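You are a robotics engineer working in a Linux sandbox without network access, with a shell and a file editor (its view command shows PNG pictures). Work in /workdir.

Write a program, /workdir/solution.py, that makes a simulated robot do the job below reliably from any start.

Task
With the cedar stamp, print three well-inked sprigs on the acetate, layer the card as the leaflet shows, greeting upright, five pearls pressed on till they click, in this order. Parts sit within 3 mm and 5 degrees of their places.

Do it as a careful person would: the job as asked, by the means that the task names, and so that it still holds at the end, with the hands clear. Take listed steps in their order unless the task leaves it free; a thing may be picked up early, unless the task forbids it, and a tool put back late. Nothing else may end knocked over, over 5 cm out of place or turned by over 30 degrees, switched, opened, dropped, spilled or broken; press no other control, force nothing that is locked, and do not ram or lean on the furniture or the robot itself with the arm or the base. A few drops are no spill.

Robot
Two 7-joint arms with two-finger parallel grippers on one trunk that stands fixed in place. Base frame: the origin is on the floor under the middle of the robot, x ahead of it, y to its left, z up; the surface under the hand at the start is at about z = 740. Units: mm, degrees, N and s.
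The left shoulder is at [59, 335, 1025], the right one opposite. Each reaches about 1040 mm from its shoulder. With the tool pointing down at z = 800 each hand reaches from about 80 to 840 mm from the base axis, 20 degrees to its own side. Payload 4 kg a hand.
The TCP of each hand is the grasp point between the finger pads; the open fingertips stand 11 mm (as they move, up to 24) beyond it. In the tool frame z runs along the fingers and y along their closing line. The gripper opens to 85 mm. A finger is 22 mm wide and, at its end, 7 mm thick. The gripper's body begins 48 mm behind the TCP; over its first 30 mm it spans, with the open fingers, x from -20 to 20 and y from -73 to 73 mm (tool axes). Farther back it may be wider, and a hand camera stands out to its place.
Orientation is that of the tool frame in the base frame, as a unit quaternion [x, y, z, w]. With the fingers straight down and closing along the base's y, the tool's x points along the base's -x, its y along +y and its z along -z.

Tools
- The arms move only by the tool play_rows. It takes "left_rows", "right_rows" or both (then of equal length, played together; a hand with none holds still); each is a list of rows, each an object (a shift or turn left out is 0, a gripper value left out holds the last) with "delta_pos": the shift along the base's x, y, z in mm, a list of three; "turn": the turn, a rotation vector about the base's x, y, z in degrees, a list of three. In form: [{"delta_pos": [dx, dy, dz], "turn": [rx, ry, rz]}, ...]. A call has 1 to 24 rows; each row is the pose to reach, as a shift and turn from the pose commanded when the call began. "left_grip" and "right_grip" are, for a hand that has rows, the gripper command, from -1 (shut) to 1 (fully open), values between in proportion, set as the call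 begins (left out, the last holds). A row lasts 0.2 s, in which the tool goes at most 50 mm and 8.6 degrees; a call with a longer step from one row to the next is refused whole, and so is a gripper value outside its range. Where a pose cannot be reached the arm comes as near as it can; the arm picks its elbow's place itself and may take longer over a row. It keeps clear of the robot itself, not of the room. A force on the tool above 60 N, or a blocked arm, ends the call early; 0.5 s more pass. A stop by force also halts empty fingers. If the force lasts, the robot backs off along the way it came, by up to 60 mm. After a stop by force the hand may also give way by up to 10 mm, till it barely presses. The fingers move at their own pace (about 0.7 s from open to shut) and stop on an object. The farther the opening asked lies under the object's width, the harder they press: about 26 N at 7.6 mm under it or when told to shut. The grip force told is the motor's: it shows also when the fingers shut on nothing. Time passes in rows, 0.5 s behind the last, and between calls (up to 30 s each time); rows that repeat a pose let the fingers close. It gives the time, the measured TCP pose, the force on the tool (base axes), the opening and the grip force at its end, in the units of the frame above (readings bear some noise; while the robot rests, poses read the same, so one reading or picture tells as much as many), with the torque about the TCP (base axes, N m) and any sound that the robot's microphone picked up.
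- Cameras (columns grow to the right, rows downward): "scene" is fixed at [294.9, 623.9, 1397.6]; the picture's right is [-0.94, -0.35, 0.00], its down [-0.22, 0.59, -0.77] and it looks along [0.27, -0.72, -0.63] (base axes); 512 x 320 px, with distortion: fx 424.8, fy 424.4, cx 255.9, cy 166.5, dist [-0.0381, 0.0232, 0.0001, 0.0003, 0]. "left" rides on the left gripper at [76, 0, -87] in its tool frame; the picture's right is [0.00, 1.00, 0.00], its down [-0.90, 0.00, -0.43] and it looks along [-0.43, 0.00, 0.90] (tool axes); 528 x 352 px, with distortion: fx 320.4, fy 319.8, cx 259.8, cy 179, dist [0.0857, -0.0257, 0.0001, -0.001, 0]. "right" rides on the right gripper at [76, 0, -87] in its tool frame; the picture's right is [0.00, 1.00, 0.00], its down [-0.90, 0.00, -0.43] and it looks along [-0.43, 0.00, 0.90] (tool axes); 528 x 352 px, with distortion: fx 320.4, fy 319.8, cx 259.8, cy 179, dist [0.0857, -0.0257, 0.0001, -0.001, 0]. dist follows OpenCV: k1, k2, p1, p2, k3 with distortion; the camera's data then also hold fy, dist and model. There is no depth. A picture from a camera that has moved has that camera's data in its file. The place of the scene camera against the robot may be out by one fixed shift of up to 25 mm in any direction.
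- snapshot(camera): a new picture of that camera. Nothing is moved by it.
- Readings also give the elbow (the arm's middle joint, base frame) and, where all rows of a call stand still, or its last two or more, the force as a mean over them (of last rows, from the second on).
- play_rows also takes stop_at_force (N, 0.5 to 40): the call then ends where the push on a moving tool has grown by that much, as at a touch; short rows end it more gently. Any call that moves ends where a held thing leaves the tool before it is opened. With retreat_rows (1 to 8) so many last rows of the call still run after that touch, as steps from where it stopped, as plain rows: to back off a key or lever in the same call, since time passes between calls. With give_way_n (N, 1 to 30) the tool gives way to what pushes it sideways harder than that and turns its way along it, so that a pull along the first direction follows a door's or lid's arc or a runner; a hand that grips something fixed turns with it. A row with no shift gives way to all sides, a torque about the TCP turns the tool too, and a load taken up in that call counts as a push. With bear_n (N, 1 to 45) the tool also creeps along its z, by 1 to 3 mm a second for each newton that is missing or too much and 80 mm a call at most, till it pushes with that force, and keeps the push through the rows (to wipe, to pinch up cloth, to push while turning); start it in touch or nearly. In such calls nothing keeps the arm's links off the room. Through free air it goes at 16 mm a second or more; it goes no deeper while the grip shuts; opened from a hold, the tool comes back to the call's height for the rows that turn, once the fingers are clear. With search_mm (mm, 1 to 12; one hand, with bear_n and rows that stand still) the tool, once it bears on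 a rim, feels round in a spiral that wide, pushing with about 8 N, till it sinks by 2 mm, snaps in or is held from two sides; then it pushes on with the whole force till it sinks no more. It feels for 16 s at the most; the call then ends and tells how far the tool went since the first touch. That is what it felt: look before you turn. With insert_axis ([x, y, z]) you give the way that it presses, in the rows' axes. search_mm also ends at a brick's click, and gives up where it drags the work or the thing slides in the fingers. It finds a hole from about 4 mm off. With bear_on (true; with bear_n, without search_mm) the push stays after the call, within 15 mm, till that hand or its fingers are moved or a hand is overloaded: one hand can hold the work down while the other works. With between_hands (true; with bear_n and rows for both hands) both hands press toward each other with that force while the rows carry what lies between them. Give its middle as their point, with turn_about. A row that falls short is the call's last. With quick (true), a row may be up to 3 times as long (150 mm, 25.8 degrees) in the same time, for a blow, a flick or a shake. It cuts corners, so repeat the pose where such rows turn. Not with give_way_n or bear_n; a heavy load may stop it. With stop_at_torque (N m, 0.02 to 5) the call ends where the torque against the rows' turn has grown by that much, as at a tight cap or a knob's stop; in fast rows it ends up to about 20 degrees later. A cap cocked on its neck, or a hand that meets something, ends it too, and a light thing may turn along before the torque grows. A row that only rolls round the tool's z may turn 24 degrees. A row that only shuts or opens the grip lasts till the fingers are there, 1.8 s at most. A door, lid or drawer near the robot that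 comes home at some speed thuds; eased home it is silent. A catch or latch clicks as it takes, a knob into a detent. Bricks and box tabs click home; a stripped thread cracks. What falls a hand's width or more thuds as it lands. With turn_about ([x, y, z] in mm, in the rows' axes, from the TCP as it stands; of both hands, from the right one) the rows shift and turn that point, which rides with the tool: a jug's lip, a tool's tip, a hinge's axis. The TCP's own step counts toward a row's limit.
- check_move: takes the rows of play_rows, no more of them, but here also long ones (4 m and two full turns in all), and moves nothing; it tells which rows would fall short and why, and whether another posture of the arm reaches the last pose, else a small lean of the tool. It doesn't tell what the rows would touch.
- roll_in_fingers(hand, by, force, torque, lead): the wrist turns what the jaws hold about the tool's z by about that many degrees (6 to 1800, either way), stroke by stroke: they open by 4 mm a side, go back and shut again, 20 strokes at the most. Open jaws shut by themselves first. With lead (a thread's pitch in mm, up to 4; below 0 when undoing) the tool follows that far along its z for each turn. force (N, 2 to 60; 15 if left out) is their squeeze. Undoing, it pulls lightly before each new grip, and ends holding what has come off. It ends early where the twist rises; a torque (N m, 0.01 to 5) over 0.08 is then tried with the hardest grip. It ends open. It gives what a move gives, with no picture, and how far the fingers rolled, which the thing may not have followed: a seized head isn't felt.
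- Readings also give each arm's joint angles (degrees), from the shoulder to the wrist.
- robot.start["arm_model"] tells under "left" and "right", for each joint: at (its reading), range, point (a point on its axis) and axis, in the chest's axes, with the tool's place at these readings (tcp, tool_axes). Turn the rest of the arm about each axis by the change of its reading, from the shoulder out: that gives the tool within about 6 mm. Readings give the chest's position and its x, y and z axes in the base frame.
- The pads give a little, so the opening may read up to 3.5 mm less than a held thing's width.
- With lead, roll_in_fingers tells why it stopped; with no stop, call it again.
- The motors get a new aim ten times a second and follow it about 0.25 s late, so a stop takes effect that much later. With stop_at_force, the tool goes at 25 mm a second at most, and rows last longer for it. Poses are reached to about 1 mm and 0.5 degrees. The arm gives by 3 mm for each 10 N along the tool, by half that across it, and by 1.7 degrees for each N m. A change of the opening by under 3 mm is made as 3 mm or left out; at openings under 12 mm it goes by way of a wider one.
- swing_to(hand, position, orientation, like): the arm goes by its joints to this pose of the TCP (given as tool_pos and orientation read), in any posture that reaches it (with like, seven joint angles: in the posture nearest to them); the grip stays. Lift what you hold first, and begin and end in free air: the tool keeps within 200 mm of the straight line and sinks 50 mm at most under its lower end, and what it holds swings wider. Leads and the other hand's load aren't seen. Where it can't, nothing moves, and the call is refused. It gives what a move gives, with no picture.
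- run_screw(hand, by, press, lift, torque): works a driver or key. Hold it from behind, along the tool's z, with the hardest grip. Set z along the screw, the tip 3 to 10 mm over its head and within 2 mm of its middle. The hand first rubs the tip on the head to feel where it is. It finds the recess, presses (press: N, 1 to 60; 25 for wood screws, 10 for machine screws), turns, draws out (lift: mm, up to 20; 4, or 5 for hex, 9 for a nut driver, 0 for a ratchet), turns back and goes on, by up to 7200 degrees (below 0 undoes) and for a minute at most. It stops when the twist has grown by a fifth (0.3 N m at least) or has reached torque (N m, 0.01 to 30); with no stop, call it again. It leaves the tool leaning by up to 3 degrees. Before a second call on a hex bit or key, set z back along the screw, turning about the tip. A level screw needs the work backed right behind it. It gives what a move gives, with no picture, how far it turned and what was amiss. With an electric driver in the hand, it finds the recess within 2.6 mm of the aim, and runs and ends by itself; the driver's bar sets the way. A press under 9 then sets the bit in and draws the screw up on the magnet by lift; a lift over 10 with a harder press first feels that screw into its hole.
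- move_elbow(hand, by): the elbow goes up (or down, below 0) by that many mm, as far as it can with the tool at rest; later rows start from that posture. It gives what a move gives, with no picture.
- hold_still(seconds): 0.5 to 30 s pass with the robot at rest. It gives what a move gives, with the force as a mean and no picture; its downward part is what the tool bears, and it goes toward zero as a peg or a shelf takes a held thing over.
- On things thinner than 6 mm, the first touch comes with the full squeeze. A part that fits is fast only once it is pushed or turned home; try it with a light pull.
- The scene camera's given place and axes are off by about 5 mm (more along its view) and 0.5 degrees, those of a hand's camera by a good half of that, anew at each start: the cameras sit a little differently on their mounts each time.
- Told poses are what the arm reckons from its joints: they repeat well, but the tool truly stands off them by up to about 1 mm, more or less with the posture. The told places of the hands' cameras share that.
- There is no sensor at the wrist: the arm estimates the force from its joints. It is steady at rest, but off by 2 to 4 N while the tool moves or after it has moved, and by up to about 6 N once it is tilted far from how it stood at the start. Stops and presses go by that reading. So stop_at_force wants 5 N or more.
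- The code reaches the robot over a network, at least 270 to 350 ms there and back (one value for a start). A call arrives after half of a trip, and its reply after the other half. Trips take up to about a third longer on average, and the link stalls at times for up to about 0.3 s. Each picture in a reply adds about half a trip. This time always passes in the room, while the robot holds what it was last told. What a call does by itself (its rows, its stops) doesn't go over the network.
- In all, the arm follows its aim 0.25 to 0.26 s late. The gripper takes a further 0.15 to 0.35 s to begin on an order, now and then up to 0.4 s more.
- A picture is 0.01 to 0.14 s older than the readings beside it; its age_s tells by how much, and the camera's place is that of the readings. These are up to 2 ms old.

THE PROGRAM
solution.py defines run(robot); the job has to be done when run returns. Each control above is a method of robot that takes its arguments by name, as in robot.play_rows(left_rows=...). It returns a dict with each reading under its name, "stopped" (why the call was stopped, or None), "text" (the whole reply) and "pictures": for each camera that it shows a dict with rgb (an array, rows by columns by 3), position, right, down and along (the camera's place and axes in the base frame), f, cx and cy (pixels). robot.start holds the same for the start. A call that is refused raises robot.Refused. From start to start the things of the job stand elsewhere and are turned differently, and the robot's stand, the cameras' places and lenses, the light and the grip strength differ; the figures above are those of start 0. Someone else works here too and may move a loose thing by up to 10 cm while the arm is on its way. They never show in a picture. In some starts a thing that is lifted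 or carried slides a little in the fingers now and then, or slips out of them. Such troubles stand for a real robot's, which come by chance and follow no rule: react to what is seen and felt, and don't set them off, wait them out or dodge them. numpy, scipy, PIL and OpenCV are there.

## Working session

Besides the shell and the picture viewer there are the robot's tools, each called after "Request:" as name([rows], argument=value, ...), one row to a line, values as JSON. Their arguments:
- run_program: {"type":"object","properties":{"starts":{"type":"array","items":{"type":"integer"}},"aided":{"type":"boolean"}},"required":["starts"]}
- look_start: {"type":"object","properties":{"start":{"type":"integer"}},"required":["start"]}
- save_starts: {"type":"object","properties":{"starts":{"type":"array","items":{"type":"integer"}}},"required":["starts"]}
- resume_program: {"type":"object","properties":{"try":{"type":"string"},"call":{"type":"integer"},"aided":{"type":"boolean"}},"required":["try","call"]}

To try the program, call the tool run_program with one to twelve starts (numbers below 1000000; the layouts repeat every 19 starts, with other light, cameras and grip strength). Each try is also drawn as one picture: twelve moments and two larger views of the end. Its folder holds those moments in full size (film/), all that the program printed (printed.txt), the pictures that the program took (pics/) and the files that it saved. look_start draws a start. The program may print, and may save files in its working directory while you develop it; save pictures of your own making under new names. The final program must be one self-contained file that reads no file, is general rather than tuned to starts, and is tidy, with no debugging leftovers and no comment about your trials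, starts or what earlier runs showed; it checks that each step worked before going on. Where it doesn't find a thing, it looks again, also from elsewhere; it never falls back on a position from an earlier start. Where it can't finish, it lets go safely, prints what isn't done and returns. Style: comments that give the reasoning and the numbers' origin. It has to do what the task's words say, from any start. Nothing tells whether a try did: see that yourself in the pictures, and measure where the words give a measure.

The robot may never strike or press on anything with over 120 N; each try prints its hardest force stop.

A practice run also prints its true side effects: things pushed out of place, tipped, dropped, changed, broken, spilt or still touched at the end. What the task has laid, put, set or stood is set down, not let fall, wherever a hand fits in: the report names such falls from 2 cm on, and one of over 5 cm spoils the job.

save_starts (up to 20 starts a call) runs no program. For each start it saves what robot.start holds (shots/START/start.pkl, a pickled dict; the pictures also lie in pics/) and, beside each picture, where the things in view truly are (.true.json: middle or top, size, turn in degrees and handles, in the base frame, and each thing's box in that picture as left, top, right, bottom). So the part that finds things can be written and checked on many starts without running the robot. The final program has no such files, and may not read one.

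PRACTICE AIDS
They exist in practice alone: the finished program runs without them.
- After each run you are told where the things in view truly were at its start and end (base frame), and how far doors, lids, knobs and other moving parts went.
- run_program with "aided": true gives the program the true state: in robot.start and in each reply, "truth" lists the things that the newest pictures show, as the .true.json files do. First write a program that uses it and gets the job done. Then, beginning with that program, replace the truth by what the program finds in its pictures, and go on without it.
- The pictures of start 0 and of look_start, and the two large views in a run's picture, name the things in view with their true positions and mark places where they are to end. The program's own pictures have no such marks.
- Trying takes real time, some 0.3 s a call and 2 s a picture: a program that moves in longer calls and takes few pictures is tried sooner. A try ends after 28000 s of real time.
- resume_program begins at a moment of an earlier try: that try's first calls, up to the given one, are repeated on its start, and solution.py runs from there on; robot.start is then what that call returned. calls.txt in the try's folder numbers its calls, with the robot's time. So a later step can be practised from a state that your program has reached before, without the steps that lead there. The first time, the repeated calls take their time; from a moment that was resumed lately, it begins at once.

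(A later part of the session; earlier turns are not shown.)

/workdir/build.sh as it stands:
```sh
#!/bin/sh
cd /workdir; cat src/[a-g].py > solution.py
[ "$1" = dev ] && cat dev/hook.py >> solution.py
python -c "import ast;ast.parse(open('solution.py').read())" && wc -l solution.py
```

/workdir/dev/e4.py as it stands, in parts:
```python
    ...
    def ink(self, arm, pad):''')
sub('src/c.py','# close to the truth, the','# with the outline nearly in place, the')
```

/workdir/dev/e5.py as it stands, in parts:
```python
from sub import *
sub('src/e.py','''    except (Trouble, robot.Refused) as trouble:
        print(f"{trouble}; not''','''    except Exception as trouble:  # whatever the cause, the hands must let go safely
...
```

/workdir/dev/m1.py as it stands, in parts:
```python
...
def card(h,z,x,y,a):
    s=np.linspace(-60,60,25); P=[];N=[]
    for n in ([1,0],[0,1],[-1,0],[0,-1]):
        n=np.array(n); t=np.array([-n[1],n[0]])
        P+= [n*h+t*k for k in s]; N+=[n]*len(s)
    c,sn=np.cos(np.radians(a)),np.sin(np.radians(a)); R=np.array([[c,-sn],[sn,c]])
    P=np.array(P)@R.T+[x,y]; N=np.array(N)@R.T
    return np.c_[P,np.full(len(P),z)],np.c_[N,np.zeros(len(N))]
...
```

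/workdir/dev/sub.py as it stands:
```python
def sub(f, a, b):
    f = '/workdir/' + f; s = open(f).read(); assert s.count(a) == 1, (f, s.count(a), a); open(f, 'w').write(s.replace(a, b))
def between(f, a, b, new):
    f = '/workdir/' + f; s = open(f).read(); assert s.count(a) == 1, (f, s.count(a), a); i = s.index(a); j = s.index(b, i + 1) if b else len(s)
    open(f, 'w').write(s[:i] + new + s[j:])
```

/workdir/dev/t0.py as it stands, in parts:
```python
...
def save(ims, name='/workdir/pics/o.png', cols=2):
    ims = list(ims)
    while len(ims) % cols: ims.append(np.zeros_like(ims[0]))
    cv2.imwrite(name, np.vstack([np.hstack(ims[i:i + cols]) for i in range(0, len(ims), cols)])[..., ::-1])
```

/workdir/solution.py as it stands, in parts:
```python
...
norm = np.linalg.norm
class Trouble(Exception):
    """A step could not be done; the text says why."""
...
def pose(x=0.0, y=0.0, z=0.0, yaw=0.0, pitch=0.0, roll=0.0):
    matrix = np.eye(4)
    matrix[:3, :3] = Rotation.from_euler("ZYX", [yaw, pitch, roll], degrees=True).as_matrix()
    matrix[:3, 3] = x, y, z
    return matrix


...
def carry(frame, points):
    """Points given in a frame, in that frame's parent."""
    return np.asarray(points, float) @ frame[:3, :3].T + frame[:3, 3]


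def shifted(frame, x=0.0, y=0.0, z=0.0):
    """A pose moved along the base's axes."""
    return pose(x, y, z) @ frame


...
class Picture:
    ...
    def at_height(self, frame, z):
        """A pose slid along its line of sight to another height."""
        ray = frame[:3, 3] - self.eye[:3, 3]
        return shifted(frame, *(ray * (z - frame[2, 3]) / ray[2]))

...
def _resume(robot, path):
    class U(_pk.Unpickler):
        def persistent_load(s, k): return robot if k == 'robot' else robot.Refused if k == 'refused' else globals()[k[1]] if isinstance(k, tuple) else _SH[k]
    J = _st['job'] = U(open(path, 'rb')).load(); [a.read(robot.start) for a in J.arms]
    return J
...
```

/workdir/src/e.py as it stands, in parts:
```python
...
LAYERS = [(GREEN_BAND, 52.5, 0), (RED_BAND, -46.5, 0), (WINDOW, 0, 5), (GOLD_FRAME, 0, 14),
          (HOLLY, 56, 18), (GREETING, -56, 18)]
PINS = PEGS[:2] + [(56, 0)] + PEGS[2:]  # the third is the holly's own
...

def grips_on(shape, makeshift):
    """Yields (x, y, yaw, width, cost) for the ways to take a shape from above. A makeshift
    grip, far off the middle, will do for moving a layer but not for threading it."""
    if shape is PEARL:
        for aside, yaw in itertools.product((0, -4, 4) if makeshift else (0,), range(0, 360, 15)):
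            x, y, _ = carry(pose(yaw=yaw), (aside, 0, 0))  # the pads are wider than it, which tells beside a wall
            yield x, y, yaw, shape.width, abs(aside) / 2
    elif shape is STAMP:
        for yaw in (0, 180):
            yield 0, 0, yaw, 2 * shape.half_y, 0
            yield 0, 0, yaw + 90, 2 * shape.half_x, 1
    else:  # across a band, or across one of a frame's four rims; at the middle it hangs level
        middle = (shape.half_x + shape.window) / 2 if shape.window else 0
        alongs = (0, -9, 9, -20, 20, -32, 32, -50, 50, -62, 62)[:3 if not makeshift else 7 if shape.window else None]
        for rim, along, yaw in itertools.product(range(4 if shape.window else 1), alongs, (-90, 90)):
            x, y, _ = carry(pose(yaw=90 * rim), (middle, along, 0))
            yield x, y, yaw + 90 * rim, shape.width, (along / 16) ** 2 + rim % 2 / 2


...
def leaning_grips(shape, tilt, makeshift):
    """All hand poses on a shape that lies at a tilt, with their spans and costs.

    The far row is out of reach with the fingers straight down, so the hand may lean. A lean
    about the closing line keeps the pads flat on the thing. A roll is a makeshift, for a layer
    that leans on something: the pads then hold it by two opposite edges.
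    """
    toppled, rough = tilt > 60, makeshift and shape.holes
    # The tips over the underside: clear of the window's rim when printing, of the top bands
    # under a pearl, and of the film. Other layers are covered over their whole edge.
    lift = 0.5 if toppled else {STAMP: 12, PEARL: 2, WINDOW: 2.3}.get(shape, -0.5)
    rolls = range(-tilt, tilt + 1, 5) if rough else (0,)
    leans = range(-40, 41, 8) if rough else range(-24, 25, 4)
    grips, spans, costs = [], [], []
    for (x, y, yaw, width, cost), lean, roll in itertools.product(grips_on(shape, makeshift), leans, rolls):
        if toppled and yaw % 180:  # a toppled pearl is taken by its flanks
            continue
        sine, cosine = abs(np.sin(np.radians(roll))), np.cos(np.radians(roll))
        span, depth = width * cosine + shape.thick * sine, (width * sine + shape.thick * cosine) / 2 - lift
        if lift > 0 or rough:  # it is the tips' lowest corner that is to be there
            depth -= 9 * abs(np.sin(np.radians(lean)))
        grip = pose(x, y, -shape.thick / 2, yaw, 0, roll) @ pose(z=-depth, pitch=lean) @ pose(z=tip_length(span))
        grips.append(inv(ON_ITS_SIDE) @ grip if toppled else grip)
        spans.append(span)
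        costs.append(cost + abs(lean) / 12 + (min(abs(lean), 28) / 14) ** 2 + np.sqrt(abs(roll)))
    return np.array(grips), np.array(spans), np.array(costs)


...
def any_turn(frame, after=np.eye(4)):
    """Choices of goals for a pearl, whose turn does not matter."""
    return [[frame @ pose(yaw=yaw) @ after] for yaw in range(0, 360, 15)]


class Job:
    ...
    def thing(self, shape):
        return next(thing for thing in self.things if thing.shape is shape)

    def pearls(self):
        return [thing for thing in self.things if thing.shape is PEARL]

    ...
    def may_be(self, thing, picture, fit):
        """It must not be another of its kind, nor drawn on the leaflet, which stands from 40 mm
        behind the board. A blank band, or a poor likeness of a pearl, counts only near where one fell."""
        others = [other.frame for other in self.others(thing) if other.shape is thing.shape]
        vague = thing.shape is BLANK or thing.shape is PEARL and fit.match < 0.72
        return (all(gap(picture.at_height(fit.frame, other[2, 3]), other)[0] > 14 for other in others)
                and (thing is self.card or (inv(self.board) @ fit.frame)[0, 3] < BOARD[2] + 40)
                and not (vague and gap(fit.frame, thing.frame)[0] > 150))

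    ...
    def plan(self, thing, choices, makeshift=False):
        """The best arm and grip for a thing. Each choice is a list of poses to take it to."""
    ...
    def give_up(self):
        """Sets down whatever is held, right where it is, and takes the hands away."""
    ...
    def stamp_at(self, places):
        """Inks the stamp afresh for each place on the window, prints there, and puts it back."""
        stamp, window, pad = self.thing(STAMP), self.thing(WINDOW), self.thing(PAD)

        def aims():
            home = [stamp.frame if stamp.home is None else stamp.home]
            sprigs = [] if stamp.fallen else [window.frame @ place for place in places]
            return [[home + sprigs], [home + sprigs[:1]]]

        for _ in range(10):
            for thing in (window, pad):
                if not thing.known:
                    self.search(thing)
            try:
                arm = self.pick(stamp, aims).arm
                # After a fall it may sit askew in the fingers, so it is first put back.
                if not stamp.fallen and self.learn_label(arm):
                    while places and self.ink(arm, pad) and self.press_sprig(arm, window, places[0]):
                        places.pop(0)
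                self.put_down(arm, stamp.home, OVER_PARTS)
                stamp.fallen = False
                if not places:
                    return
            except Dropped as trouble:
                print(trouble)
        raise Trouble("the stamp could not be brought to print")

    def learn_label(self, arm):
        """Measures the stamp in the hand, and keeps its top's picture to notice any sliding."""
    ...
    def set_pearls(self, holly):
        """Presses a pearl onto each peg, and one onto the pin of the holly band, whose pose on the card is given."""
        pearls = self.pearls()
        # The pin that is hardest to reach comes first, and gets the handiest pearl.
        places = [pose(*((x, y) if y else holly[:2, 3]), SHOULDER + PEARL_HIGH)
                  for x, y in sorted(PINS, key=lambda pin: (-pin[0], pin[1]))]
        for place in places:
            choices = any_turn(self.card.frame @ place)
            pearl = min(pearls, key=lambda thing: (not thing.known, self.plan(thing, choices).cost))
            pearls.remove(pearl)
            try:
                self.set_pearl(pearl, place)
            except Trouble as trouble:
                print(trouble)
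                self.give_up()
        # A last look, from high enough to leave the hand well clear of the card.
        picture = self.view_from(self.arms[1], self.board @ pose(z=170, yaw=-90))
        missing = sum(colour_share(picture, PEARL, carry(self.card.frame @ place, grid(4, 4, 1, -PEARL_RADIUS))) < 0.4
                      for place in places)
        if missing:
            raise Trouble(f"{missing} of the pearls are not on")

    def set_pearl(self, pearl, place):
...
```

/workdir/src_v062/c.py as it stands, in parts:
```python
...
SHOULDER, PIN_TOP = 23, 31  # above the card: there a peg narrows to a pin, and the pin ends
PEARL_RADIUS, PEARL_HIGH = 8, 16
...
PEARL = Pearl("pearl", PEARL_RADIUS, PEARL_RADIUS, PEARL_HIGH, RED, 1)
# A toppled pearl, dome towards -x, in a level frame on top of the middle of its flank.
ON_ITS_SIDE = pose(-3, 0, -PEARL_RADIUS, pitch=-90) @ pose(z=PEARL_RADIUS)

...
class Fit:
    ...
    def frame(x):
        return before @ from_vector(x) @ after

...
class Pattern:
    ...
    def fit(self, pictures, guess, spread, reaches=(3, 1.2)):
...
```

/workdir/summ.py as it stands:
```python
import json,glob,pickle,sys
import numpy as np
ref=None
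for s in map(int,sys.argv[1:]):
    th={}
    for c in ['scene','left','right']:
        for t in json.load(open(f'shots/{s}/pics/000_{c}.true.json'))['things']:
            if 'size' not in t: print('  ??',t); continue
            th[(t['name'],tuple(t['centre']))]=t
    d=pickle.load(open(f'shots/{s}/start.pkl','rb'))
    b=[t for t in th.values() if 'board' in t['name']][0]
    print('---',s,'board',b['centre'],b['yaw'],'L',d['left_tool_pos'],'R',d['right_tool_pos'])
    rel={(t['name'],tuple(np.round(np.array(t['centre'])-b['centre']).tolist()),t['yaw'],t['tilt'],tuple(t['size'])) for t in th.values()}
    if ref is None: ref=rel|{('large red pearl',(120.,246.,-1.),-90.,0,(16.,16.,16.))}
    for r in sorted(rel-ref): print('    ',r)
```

```bash
cd /workdir; cp -r src src_v063; cd dev; python - <<'E'
from sub import *
sub('src/e.py','def grips_on(shape, makeshift):','def grips_on(shape, toppled, makeshift):')
sub('src/e.py','''    if shape is PEARL:
        for aside, yaw in itertools.product((0, -4, 4) if makeshift else (0,), range(0, 360, 15)):
            x, y, _ = carry(pose(yaw=yaw), (aside, 0, 0))  # the pads are wider than it, which tells beside a wall
            yield x, y, yaw, shape.width, abs(aside) / 2
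''','''    if shape is PEARL:  # a toppled one by its flanks, or by its ends if it has rolled up against something
        step = 15 if not toppled else 90 if makeshift else 180
        for aside, yaw in itertools.product((0, -4, 4) if makeshift else (0,), range(0, 360, step)):
            x, y, _ = carry(pose(yaw=yaw), (aside, 0, 0))  # the pads are wider than it, which tells beside a wall
            by_ends = toppled and yaw % 180 > 0
            yield x - FLANK_MIDDLE * by_ends, y, yaw, shape.width, abs(aside) / 2 + by_ends
''')
sub('src/e.py','''itertools.product(grips_on(shape, makeshift), leans, rolls):
        if toppled and yaw % 180:  # a toppled pearl is taken by its flanks
            continue
''','''itertools.product(grips_on(shape, toppled, makeshift), leans, rolls):
''')
sub('src/c.py','''ON_ITS_SIDE = pose(-3, 0,''','''FLANK_MIDDLE = 3  # from the middle of its length
ON_ITS_SIDE = pose(-FLANK_MIDDLE, 0,''')
sub('src/e.py','''        others = [other.frame for other in self.others(thing) if other.shape is thing.shape]
''','''        middle = pose(z=-thing.shape.thick / 2)  # those of two pearls that touch are 16 mm apart
        others = [other.frame @ middle for other in self.others(thing) if other.shape is thing.shape]
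''')
sub('src/e.py','picture.at_height(fit.frame, other[2, 3]), other)[0] > 14','picture.at_height(fit.frame @ middle, other[2, 3]), other)[0] > 12')
between('src/e.py','''        pearls = self.pearls()
        # The pin''','''        # A last look''','''        # The pin that is hardest to reach comes first, and gets the handiest pearl.
        places = [pose(*((x, y) if y else holly[:2, 3]), SHOULDER + PEARL_HIGH)
                  for x, y in sorted(PINS, key=lambda pin: (-pin[0], pin[1]))]
        bare, loose, failed = list(places), self.pearls(), []
        while bare and len(failed) < 4:
            place = bare.pop(0)
            choices = any_turn(self.card.frame @ place)
            pearl = min(loose, key=lambda thing: (thing in failed, not thing.known, self.plan(thing, choices).cost))
            try:
                self.set_pearl(pearl, place)
                loose.remove(pearl)
            except Trouble as trouble:  # it may be knocked over, or hemmed in by others, so it comes again last
                print(trouble)
                self.give_up()
                pearl.fallen = True
                failed.append(pearl)
                bare.append(place)
''')
sub('src/e.py','''            except Dropped as trouble:
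                print(trouble)
        raise Trouble("a pearl does not click''','''            except Dropped as trouble:
                print(trouble)
                for other in self.pearls():  # it may have hit one, or lie against it and hide its outline
                    other.fallen = True
        raise Trouble("a pearl does not click''')
E
cd ..; cat > dev/x_p131.py <<'E'
def _setup(robot):
    J = _resume(robot, '/workdir/runs/063_start131/job.pkl')
    J.strength = 28; J.to_do = ['the pearls']
    for shape, x, level in LAYERS:
        t = J.thing(shape); t.home = t.frame; t.frame = J.card.frame @ pose(x, 0, level + shape.thick)
    near = lambda x, y: min(J.pearls(), key=lambda t: norm(t.frame[:2, 3] - [x, y]))
    return J, near
E
./build.sh dev; cat dev/x_p131.py >> solution.py; cat >> solution.py <<'E'
def _run(robot):
    J, near = _setup(robot)
    a, b = near(675, 40), near(675, 98)
    a.frame = J.card.frame @ pose(56, -56, 39); PINS.remove((56, -56))
    b.known = False; b.frame = shifted(b.frame, 30, -20, 30)
    for t in J.pearls(): t.fallen = True
    J.set_pearl(b, pose(56, 0, 39)); PINS.remove((56, 0))
    P = [t for t in J.pearls() if t not in (a, b)]; J.pearls = lambda: P
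    J.set_pearls(pose(56, 0, 22))
E
sed -n '404,416p' runs/062_start131/calls.txt
```

```text
1864 solution.py
404 747.0 s snapshot
405 751.9 s play_rows
406 752.2 s snapshot
407 753.5 s play_rows
408 754.6 s play_rows
409 755.7 s play_rows
410 758.1 s play_rows
411 759.8 s play_rows
412 761.6 s play_rows
413 762.7 s play_rows
414 763.0 s snapshot
415 768.6 s play_rows
416 769.0 s snapshot
```

Request:
resume_program(try="062_start131", call=414, aided=true)

```text
start 131: the program ran to its end; ended at 1083 s after 144 calls; force stops 0; side effects: none; picture: runs/064_start131/film.png
truly, at the start (base frame, mm): cedar stamp middle [670.0, 165.0, 758.0], turned -90.0 degrees; framed acetate window middle [540.0, 110.0, 750.0], turned -90.0 degrees; red ribbon band middle [660.0, -290.0, 757.0], turned -90.0 degrees; green spacer band middle [738.0, -290.0, 757.0], turned -90.0 degrees; gold card frame middle [540.0, -290.0, 757.0], turned -90.0 degrees; cream greeting band middle [495.0, -90.0, 757.0], turned -90.0 degrees; white holly band middle [742.0, -90.0, 761.0], turned -90.0 degrees; large red pearl middle [740.0, 40.0, 754.0], turned -90.0 degrees; large red pearl middle [675.0, 40.0, 754.0], turned -90.0 degrees; large red pearl middle [740.0, 98.0, 754.0], turned -90.0 degrees; large red pearl middle [675.0, 98.0, 754.0], turned -90.0 degrees; large red pearl middle [699.0, 289.0, 748.0], turned -104.0 degrees; music paper card back middle [620.0, -90.0, 764.0], turned -90.0 degrees; card project board middle [620.0, -90.0, 755.0], turned -90.0 degrees; green ink pad middle [565.0, 290.0, 748.0], turned -90.0 degrees
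truly, at the end (base frame, mm): cedar stamp middle [670.0, 165.0, 758.0], turned -90.0 degrees; framed acetate window middle [622.0, -89.0, 760.0], turned -90.0 degrees; red ribbon band middle [575.0, -90.0, 753.0], turned -90.0 degrees; green spacer band middle [674.0, -91.0, 753.0], turned -90.0 degrees; gold card frame middle [620.0, -90.0, 767.0], turned -90.0 degrees; cream greeting band middle [566.0, -90.0, 771.0], turned -90.0 degrees; white holly band middle [678.0, -90.0, 775.0], turned -90.0 degrees; large red pearl middle [565.0, -34.0, 782.0], turned -116.0 degrees; large red pearl middle [677.0, -146.0, 782.0], turned 19.0 degrees; large red pearl middle [565.0, -146.0, 782.0], turned -45.0 degrees; large red pearl middle [678.0, -90.0, 781.0], turned 172.0 degrees; large red pearl middle [677.0, -34.0, 782.0], turned -13.0 degrees; music paper card back middle [621.0, -90.0, 764.0], turned -90.0 degrees; card project board middle [620.0, -90.0, 755.0], turned -90.0 degrees; green ink pad middle [566.0, 291.0, 748.0], turned -90.0 degrees; card leaflet middle [931.0, -142.0, 873.0], turned -90.0 degrees
```

```bash
cd /workdir; cat runs/064_start131/printed.txt; grep -v '  \. ' runs/064_start131/dev.log | cut -c1-230 | head -70; python - <<'E'
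from PIL import Image, ImageDraw
import glob
fs=sorted(glob.glob('runs/064_start131/pics/*.png'))[:18]
w,h=352,235
im=Image.new('RGB',(w*5,h*4))
for k,n in enumerate(fs):
    p=Image.open(n).resize((w,h)); ImageDraw.Draw(p).text((4,4),n[-14:],fill=(255,255,0))
    im.paste(p,(w*(k%5),h*(k//5)))
im.save('pics/o.png')
E
```

```text
[3 t766] look 1 left
[3 t766] spot pearl True [745.34  61.02 751.52 143.06 -90.   172.81] m0.94 s0.69 TRUE [749.0, 56.0, 754.0] y-46.0 t90 z[744.0, 764.0]
[3 t766] search SEARCHED pearl
[6 t777] look 2 right
[6 t777] spot pearl True [744.11  61.7  752.77 -49.57 -90.     2.57] m0.71 s1.00 TRUE [749.0, 56.0, 754.0] y-46.0 t90 z[744.0, 764.0]
[8 t783] look 3 right
[8 t783] look_closer pearl True [743.68  61.26 750.26 -46.26 -90.    -0.29] m0.88 s1.00 TRUE [749.0, 56.0, 754.0] y-46.0 t90 z[744.0, 764.0]
[10 t789] close_on => True
[11 t791] pick pearl right cost 4.8 open 28.0 hold [  0.62  -8.3  -24.77 179.77 -69.56 -89.75] sq 35.1 goal [529.29 108.32 754.2    0.2  -90.     0.  ]
[17 t805] put_down PUT DOWN [529.29 108.32 754.2    0.2  -90.     0.  ]
[21 t812] look 4 left
[21 t812] spot pearl True [ 528.45  108.33  752.93 -170.78  -90.    172.45] m0.62 s1.00 TRUE [537.0, 109.0, 754.0] y1.0 t90 z[744.0, 764.0]
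[21 t812] search SEARCHED pearl
[24 t823] look 5 right
[24 t823] spot pearl True [ 531.28  109.33  751.88 -175.35  -90.    177.75] m1.00 s1.00 TRUE [537.0, 109.0, 754.0] y1.0 t90 z[744.0, 764.0]
[26 t828] look 6 right
[26 t828] look_closer pearl True [ 528.74  109.45  755.12 -163.39  -90.    164.7 ] m0.98 s1.00 TRUE [537.0, 109.0, 754.0] y1.0 t90 z[744.0, 764.0]
[29 t836] close_on => True
[30 t838] pick pearl right cost 3.7 open 28.0 hold [ -8.49  -0.5  -16.37   0.02 -69.97   0.01] sq 34.7 goal [540.29 108.36 762.2  150.2  -15.     0.  ]
[37 t855] put_down PUT DOWN [540.29 108.36 762.2  150.2  -15.     0.  ]
[41 t864] look 7 left
[41 t864] spot pearl True [537.2  107.74 762.18 150.     0.     0.  ] m0.65 s1.00 TRUE [537.0, 109.0, 754.0] y80.0 t0 z[746.0, 762.0]
[41 t864] search SEARCHED pearl
[44 t875] look 8 right
[44 t875] spot pearl True [536.78 109.65 762.18 150.     0.01   0.  ] m0.98 s1.00 TRUE [537.0, 109.0, 754.0] y80.0 t0 z[746.0, 762.0]
[46 t879] look 9 right
[46 t879] look_closer pearl True [536.55 109.55 762.24 150.     0.     0.  ] m0.96 s1.00 TRUE [537.0, 109.0, 754.0] y80.0 t0 z[746.0, 762.0]
[50 t886] close_on => True
[51 t888] pick pearl right cost 0.6 open 28.0 hold [ -0.6    0.09 -10.06 -14.83   0.    -0.  ] sq 34.7 goal [675.67 -90.83 790.2  -29.74   0.     0.  ]
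[56 t897] look 10 right
[56 t897] measure_hold pearl True [ -0.31  -0.22  -9.72 -14.83   0.01   0.01] m0.95 s0.42 n174 at [675.64 -91.87 811.2  -29.22] TRUE [674.0, -92.0, 804.0] y263.0 t1 z[795.0, 812.0]
[56 t897] track_card True [621.07 -89.5  751.45   0.34   0.    -0.01] m0.48 s0.36 TRUE [621.0, -90.0, 764.0] y0.0 t0 z[746.0, 782.0]
[60 t905] look 11 right
[60 t905] measure_hold pearl True [ -0.53  -0.23  -9.46 -14.83   0.02   0.01] m1.00 s0.42 n175 at [676.67 -88.61 806.65 -29.8 ] TRUE [676.0, -89.0, 799.0] y262.0 t1 z[791.0, 807.0]
[60 t905] track_card True [621.25 -89.29 751.41   0.32  -0.    -0.01] m0.46 s0.34 TRUE [621.0, -90.0, 764.0] y0.0 t0 z[746.0, 782.0]
[66 t914] look 12 right
[66 t914] measure_hold pearl True [ -0.65  -0.19  -9.29 -14.83   0.03   0.02] m0.90 s0.42 n176 at [675.77 -88.5  806.02 -29.46] TRUE [675.0, -89.0, 798.0] y263.0 t1 z[790.0, 806.0]
[66 t914] track_card True [621.39 -89.27 751.54   0.32  -0.    -0.01] m0.46 s0.35 TRUE [621.0, -90.0, 764.0] y0.0 t0 z[746.0, 782.0]
[72 t929] press_pearl => True
[80 t948] look 13 left
[80 t948] spot pearl True [699.49 288.15 756.17  -0.     0.     0.  ] m1.00 s1.00 TRUE [699.0, 289.0, 748.0] y-14.0 t0 z[740.0, 756.0]
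[82 t952] look 14 left
[82 t952] look_closer pearl True [699.44 288.19 756.04  -0.     0.     0.  ] m1.00 s1.00 TRUE [699.0, 289.0, 748.0] y-14.0 t0 z[740.0, 756.0]
[85 t958] close_on => True
[86 t960] pick pearl left cost 2.0 open 28.0 hold [  1.42   0.19 -10.94  75.06   2.03   7.34] sq 34.9 goal [677.07 -32.96 790.54  90.32   0.01  -0.  ]
[91 t971] look 15 left
[91 t971] measure_hold pearl True [  1.91   0.15 -11.27  75.06   2.03   7.33] m1.00 s0.42 n179 at [677.34 -32.55 811.1   90.32] TRUE [677.0, -32.0, 803.0] y77.0 t0 z[795.0, 811.0]
[91 t971] track_card True [621.04 -90.48 751.29   0.53   0.    -0.03] m0.42 s0.21 TRUE [621.0, -90.0, 764.0] y0.0 t0 z[746.0, 782.0]
[94 t983] press_pearl => True
[99 t994] look 16 left
[99 t994] spot pearl True [740.44  96.68 762.17   0.    -0.01  -0.  ] m0.96 s1.00 TRUE [740.0, 98.0, 754.0] y0.0 t0 z[746.0, 762.0]
[101 t997] look 17 left
[101 t997] look_closer pearl True [740.52  96.65 762.09   0.     0.     0.  ] m0.95 s1.00 TRUE [740.0, 98.0, 754.0] y0.0 t0 z[746.0, 762.0]
[105 t1005] close_on => True
[106 t1007] pick pearl left cost 1.7 open 28.0 hold [  -1.41   -0.02  -10.91 -149.79    6.85    4.11] sq 34.9 goal [ 565.56 -146.97  790.33   45.53    0.02   -0.02]
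[110 t1013] look 18 left
[110 t1013] measure_hold pearl True [  -1.34    0.21  -10.91 -149.79    6.86    4.11] m1.00 s0.40 n182 at [ 565.84 -146.54  809.98   45.64] TRUE [566.0, -145.0, 802.0] y46.0 t0 z[794.0, 810.0]
[110 t1013] track_card True [620.67 -90.33 750.87   0.28   0.    -0.01] m0.44 s0.27 TRUE [621.0, -90.0, 764.0] y0.0 t0 z[746.0, 782.0]
[118 t1030] press_pearl => True
[123 t1038] look 19 left
[123 t1038] spot pearl True [735.49  42.48 762.18   0.    -0.    -0.  ] m0.46 s1.00 TRUE [736.0, 44.0, 754.0] y-13.0 t0 z[746.0, 762.0]
[125 t1044] look 20 left
[125 t1044] look_closer pearl True [735.5   42.57 762.14   0.     0.     0.  ] m0.96 s1.00 TRUE [736.0, 44.0, 754.0] y-13.0 t0 z[746.0, 762.0]
[128 t1050] close_on => True
[129 t1052] pick pearl left cost 2.1 open 28.0 hold [  -1.79    0.51  -11.53 -149.53    7.13    3.97] sq 34.9 goal [564.4  -34.6  789.86 -14.72  -0.    -0.01]
[133 t1056] look 21 left
[133 t1056] measure_hold pearl True [  -1.43    0.15  -11.34 -149.53    7.12    3.97] m1.00 s0.40 n211 at [564.13 -34.94 810.17 -15.02] TRUE [565.0, -34.0, 802.0] y-28.0 t0 z[794.0, 811.0]
[133 t1056] track_card True [620.78 -90.7  750.68   0.43  -0.    -0.01] m0.40 s0.21 TRUE [621.0, -90.0, 764.0] y0.0 t0 z[746.0, 782.0]
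[139 t1071] press_pearl => True
[144 t1082] look 22 right
```

View /workdir/pics/o.png

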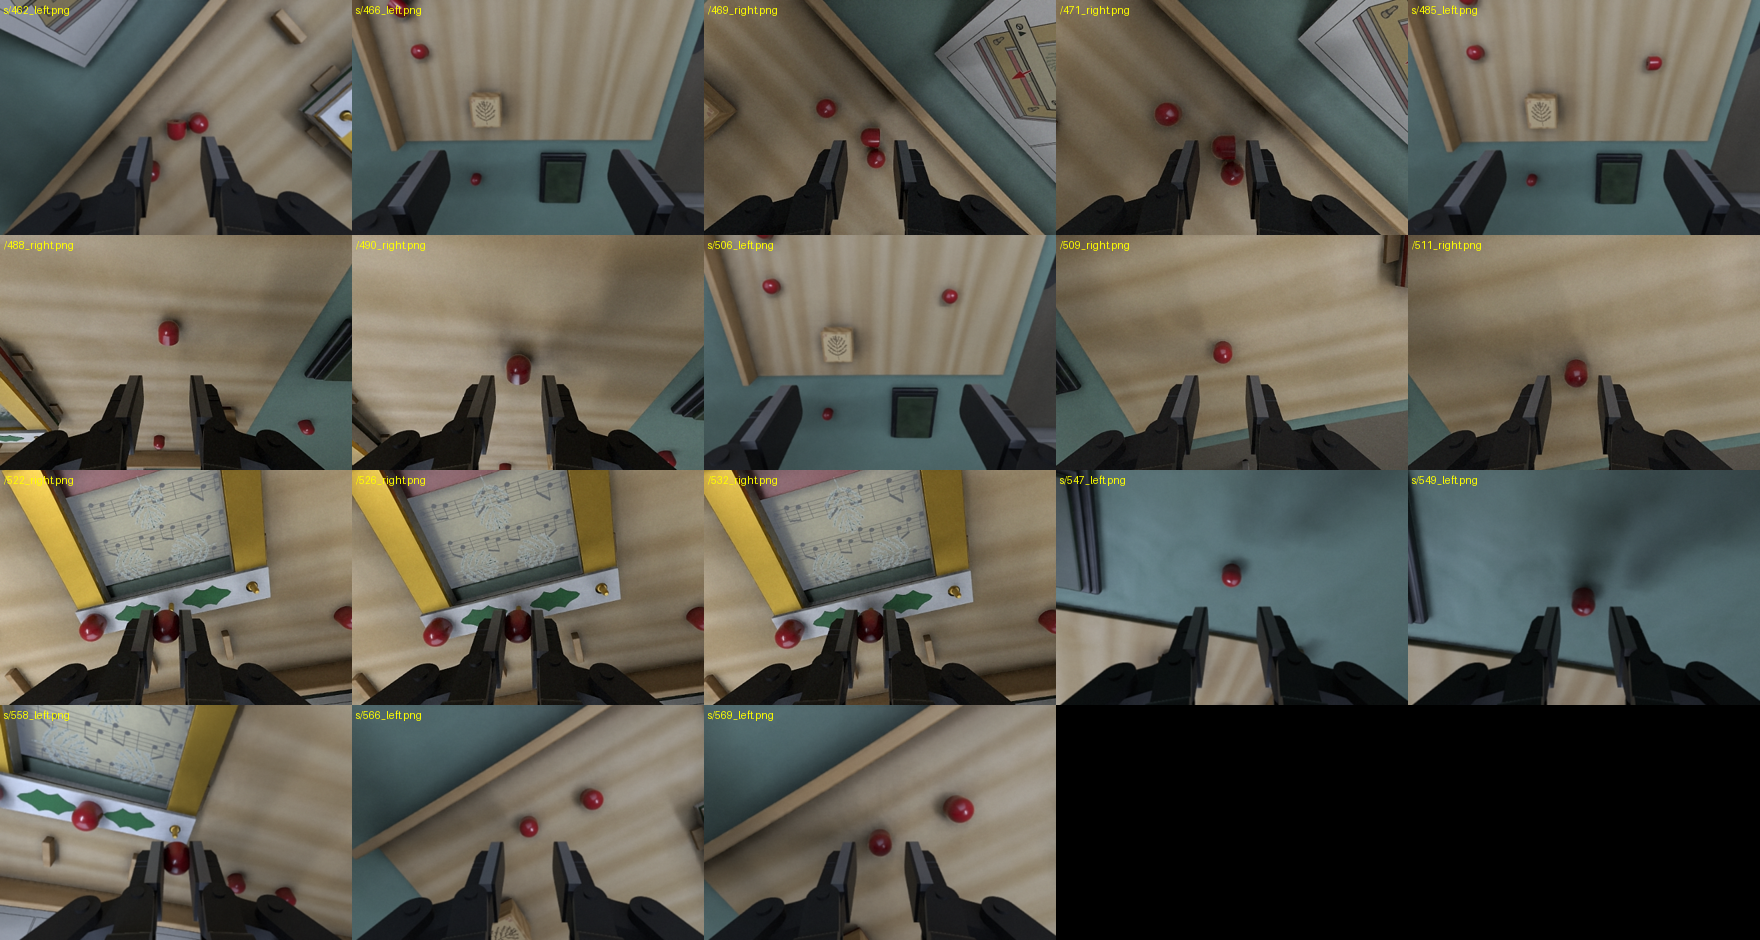

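```bash
cd /workdir; ./build.sh dev; echo "_DROP.update({'pearl': (0.12, 2)})" >> solution.py; cat dev/summ.py
```

```text
1864 solution.py
import sys, re, glob
for d in sys.argv[1:]:
  for d in sorted(glob.glob(f'/workdir/runs/{d}*')):
    L = open(d + '/dev.log').read().split('\n')
    pr = [l for l in open(d + '/printed.txt').read().split('\n') if l and not l.startswith('done:')]
    ev = [l for l in L if '  . ' not in l]
    def c(k): return sum(k in l for l in ev)
    print('==', d.split('/')[-1], ev[-2][:40], f"picks {c('] pick ')} holds {c('measure_hold')} tracks {c('track_card')} searches {c('SEARCHED')}", pr)
    for l in ev:
        m = re.search(r' m(\d\.\d\d) s', l)
        if 'False' in l or 'None' in l or ('SEARCHED' in l and 'greeting' not in l) or 'FORCED' in l or 'PUSH' in l or ('PUT DOWN' in l and ' 76' not in l) or ('] pick' in l and float(l.split('cost ')[1].split()[0]) > 7) or 'Error' in l or ("unknown" in l and '[] unk' not in l and "['greeting band'] unk" not in l) or (m and float(m[1]) < 0.78 and ('measure_hold' in l or 'is_seated' in l)): print('  ', l[:200])
    for l in L:
        if '  . ' in l and ('reach' in l or 'thud' in l or 'left the' in l or 'above 60' in l or 'blocked' in l or 'leaves' in l): print('  ', l[:260])
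```

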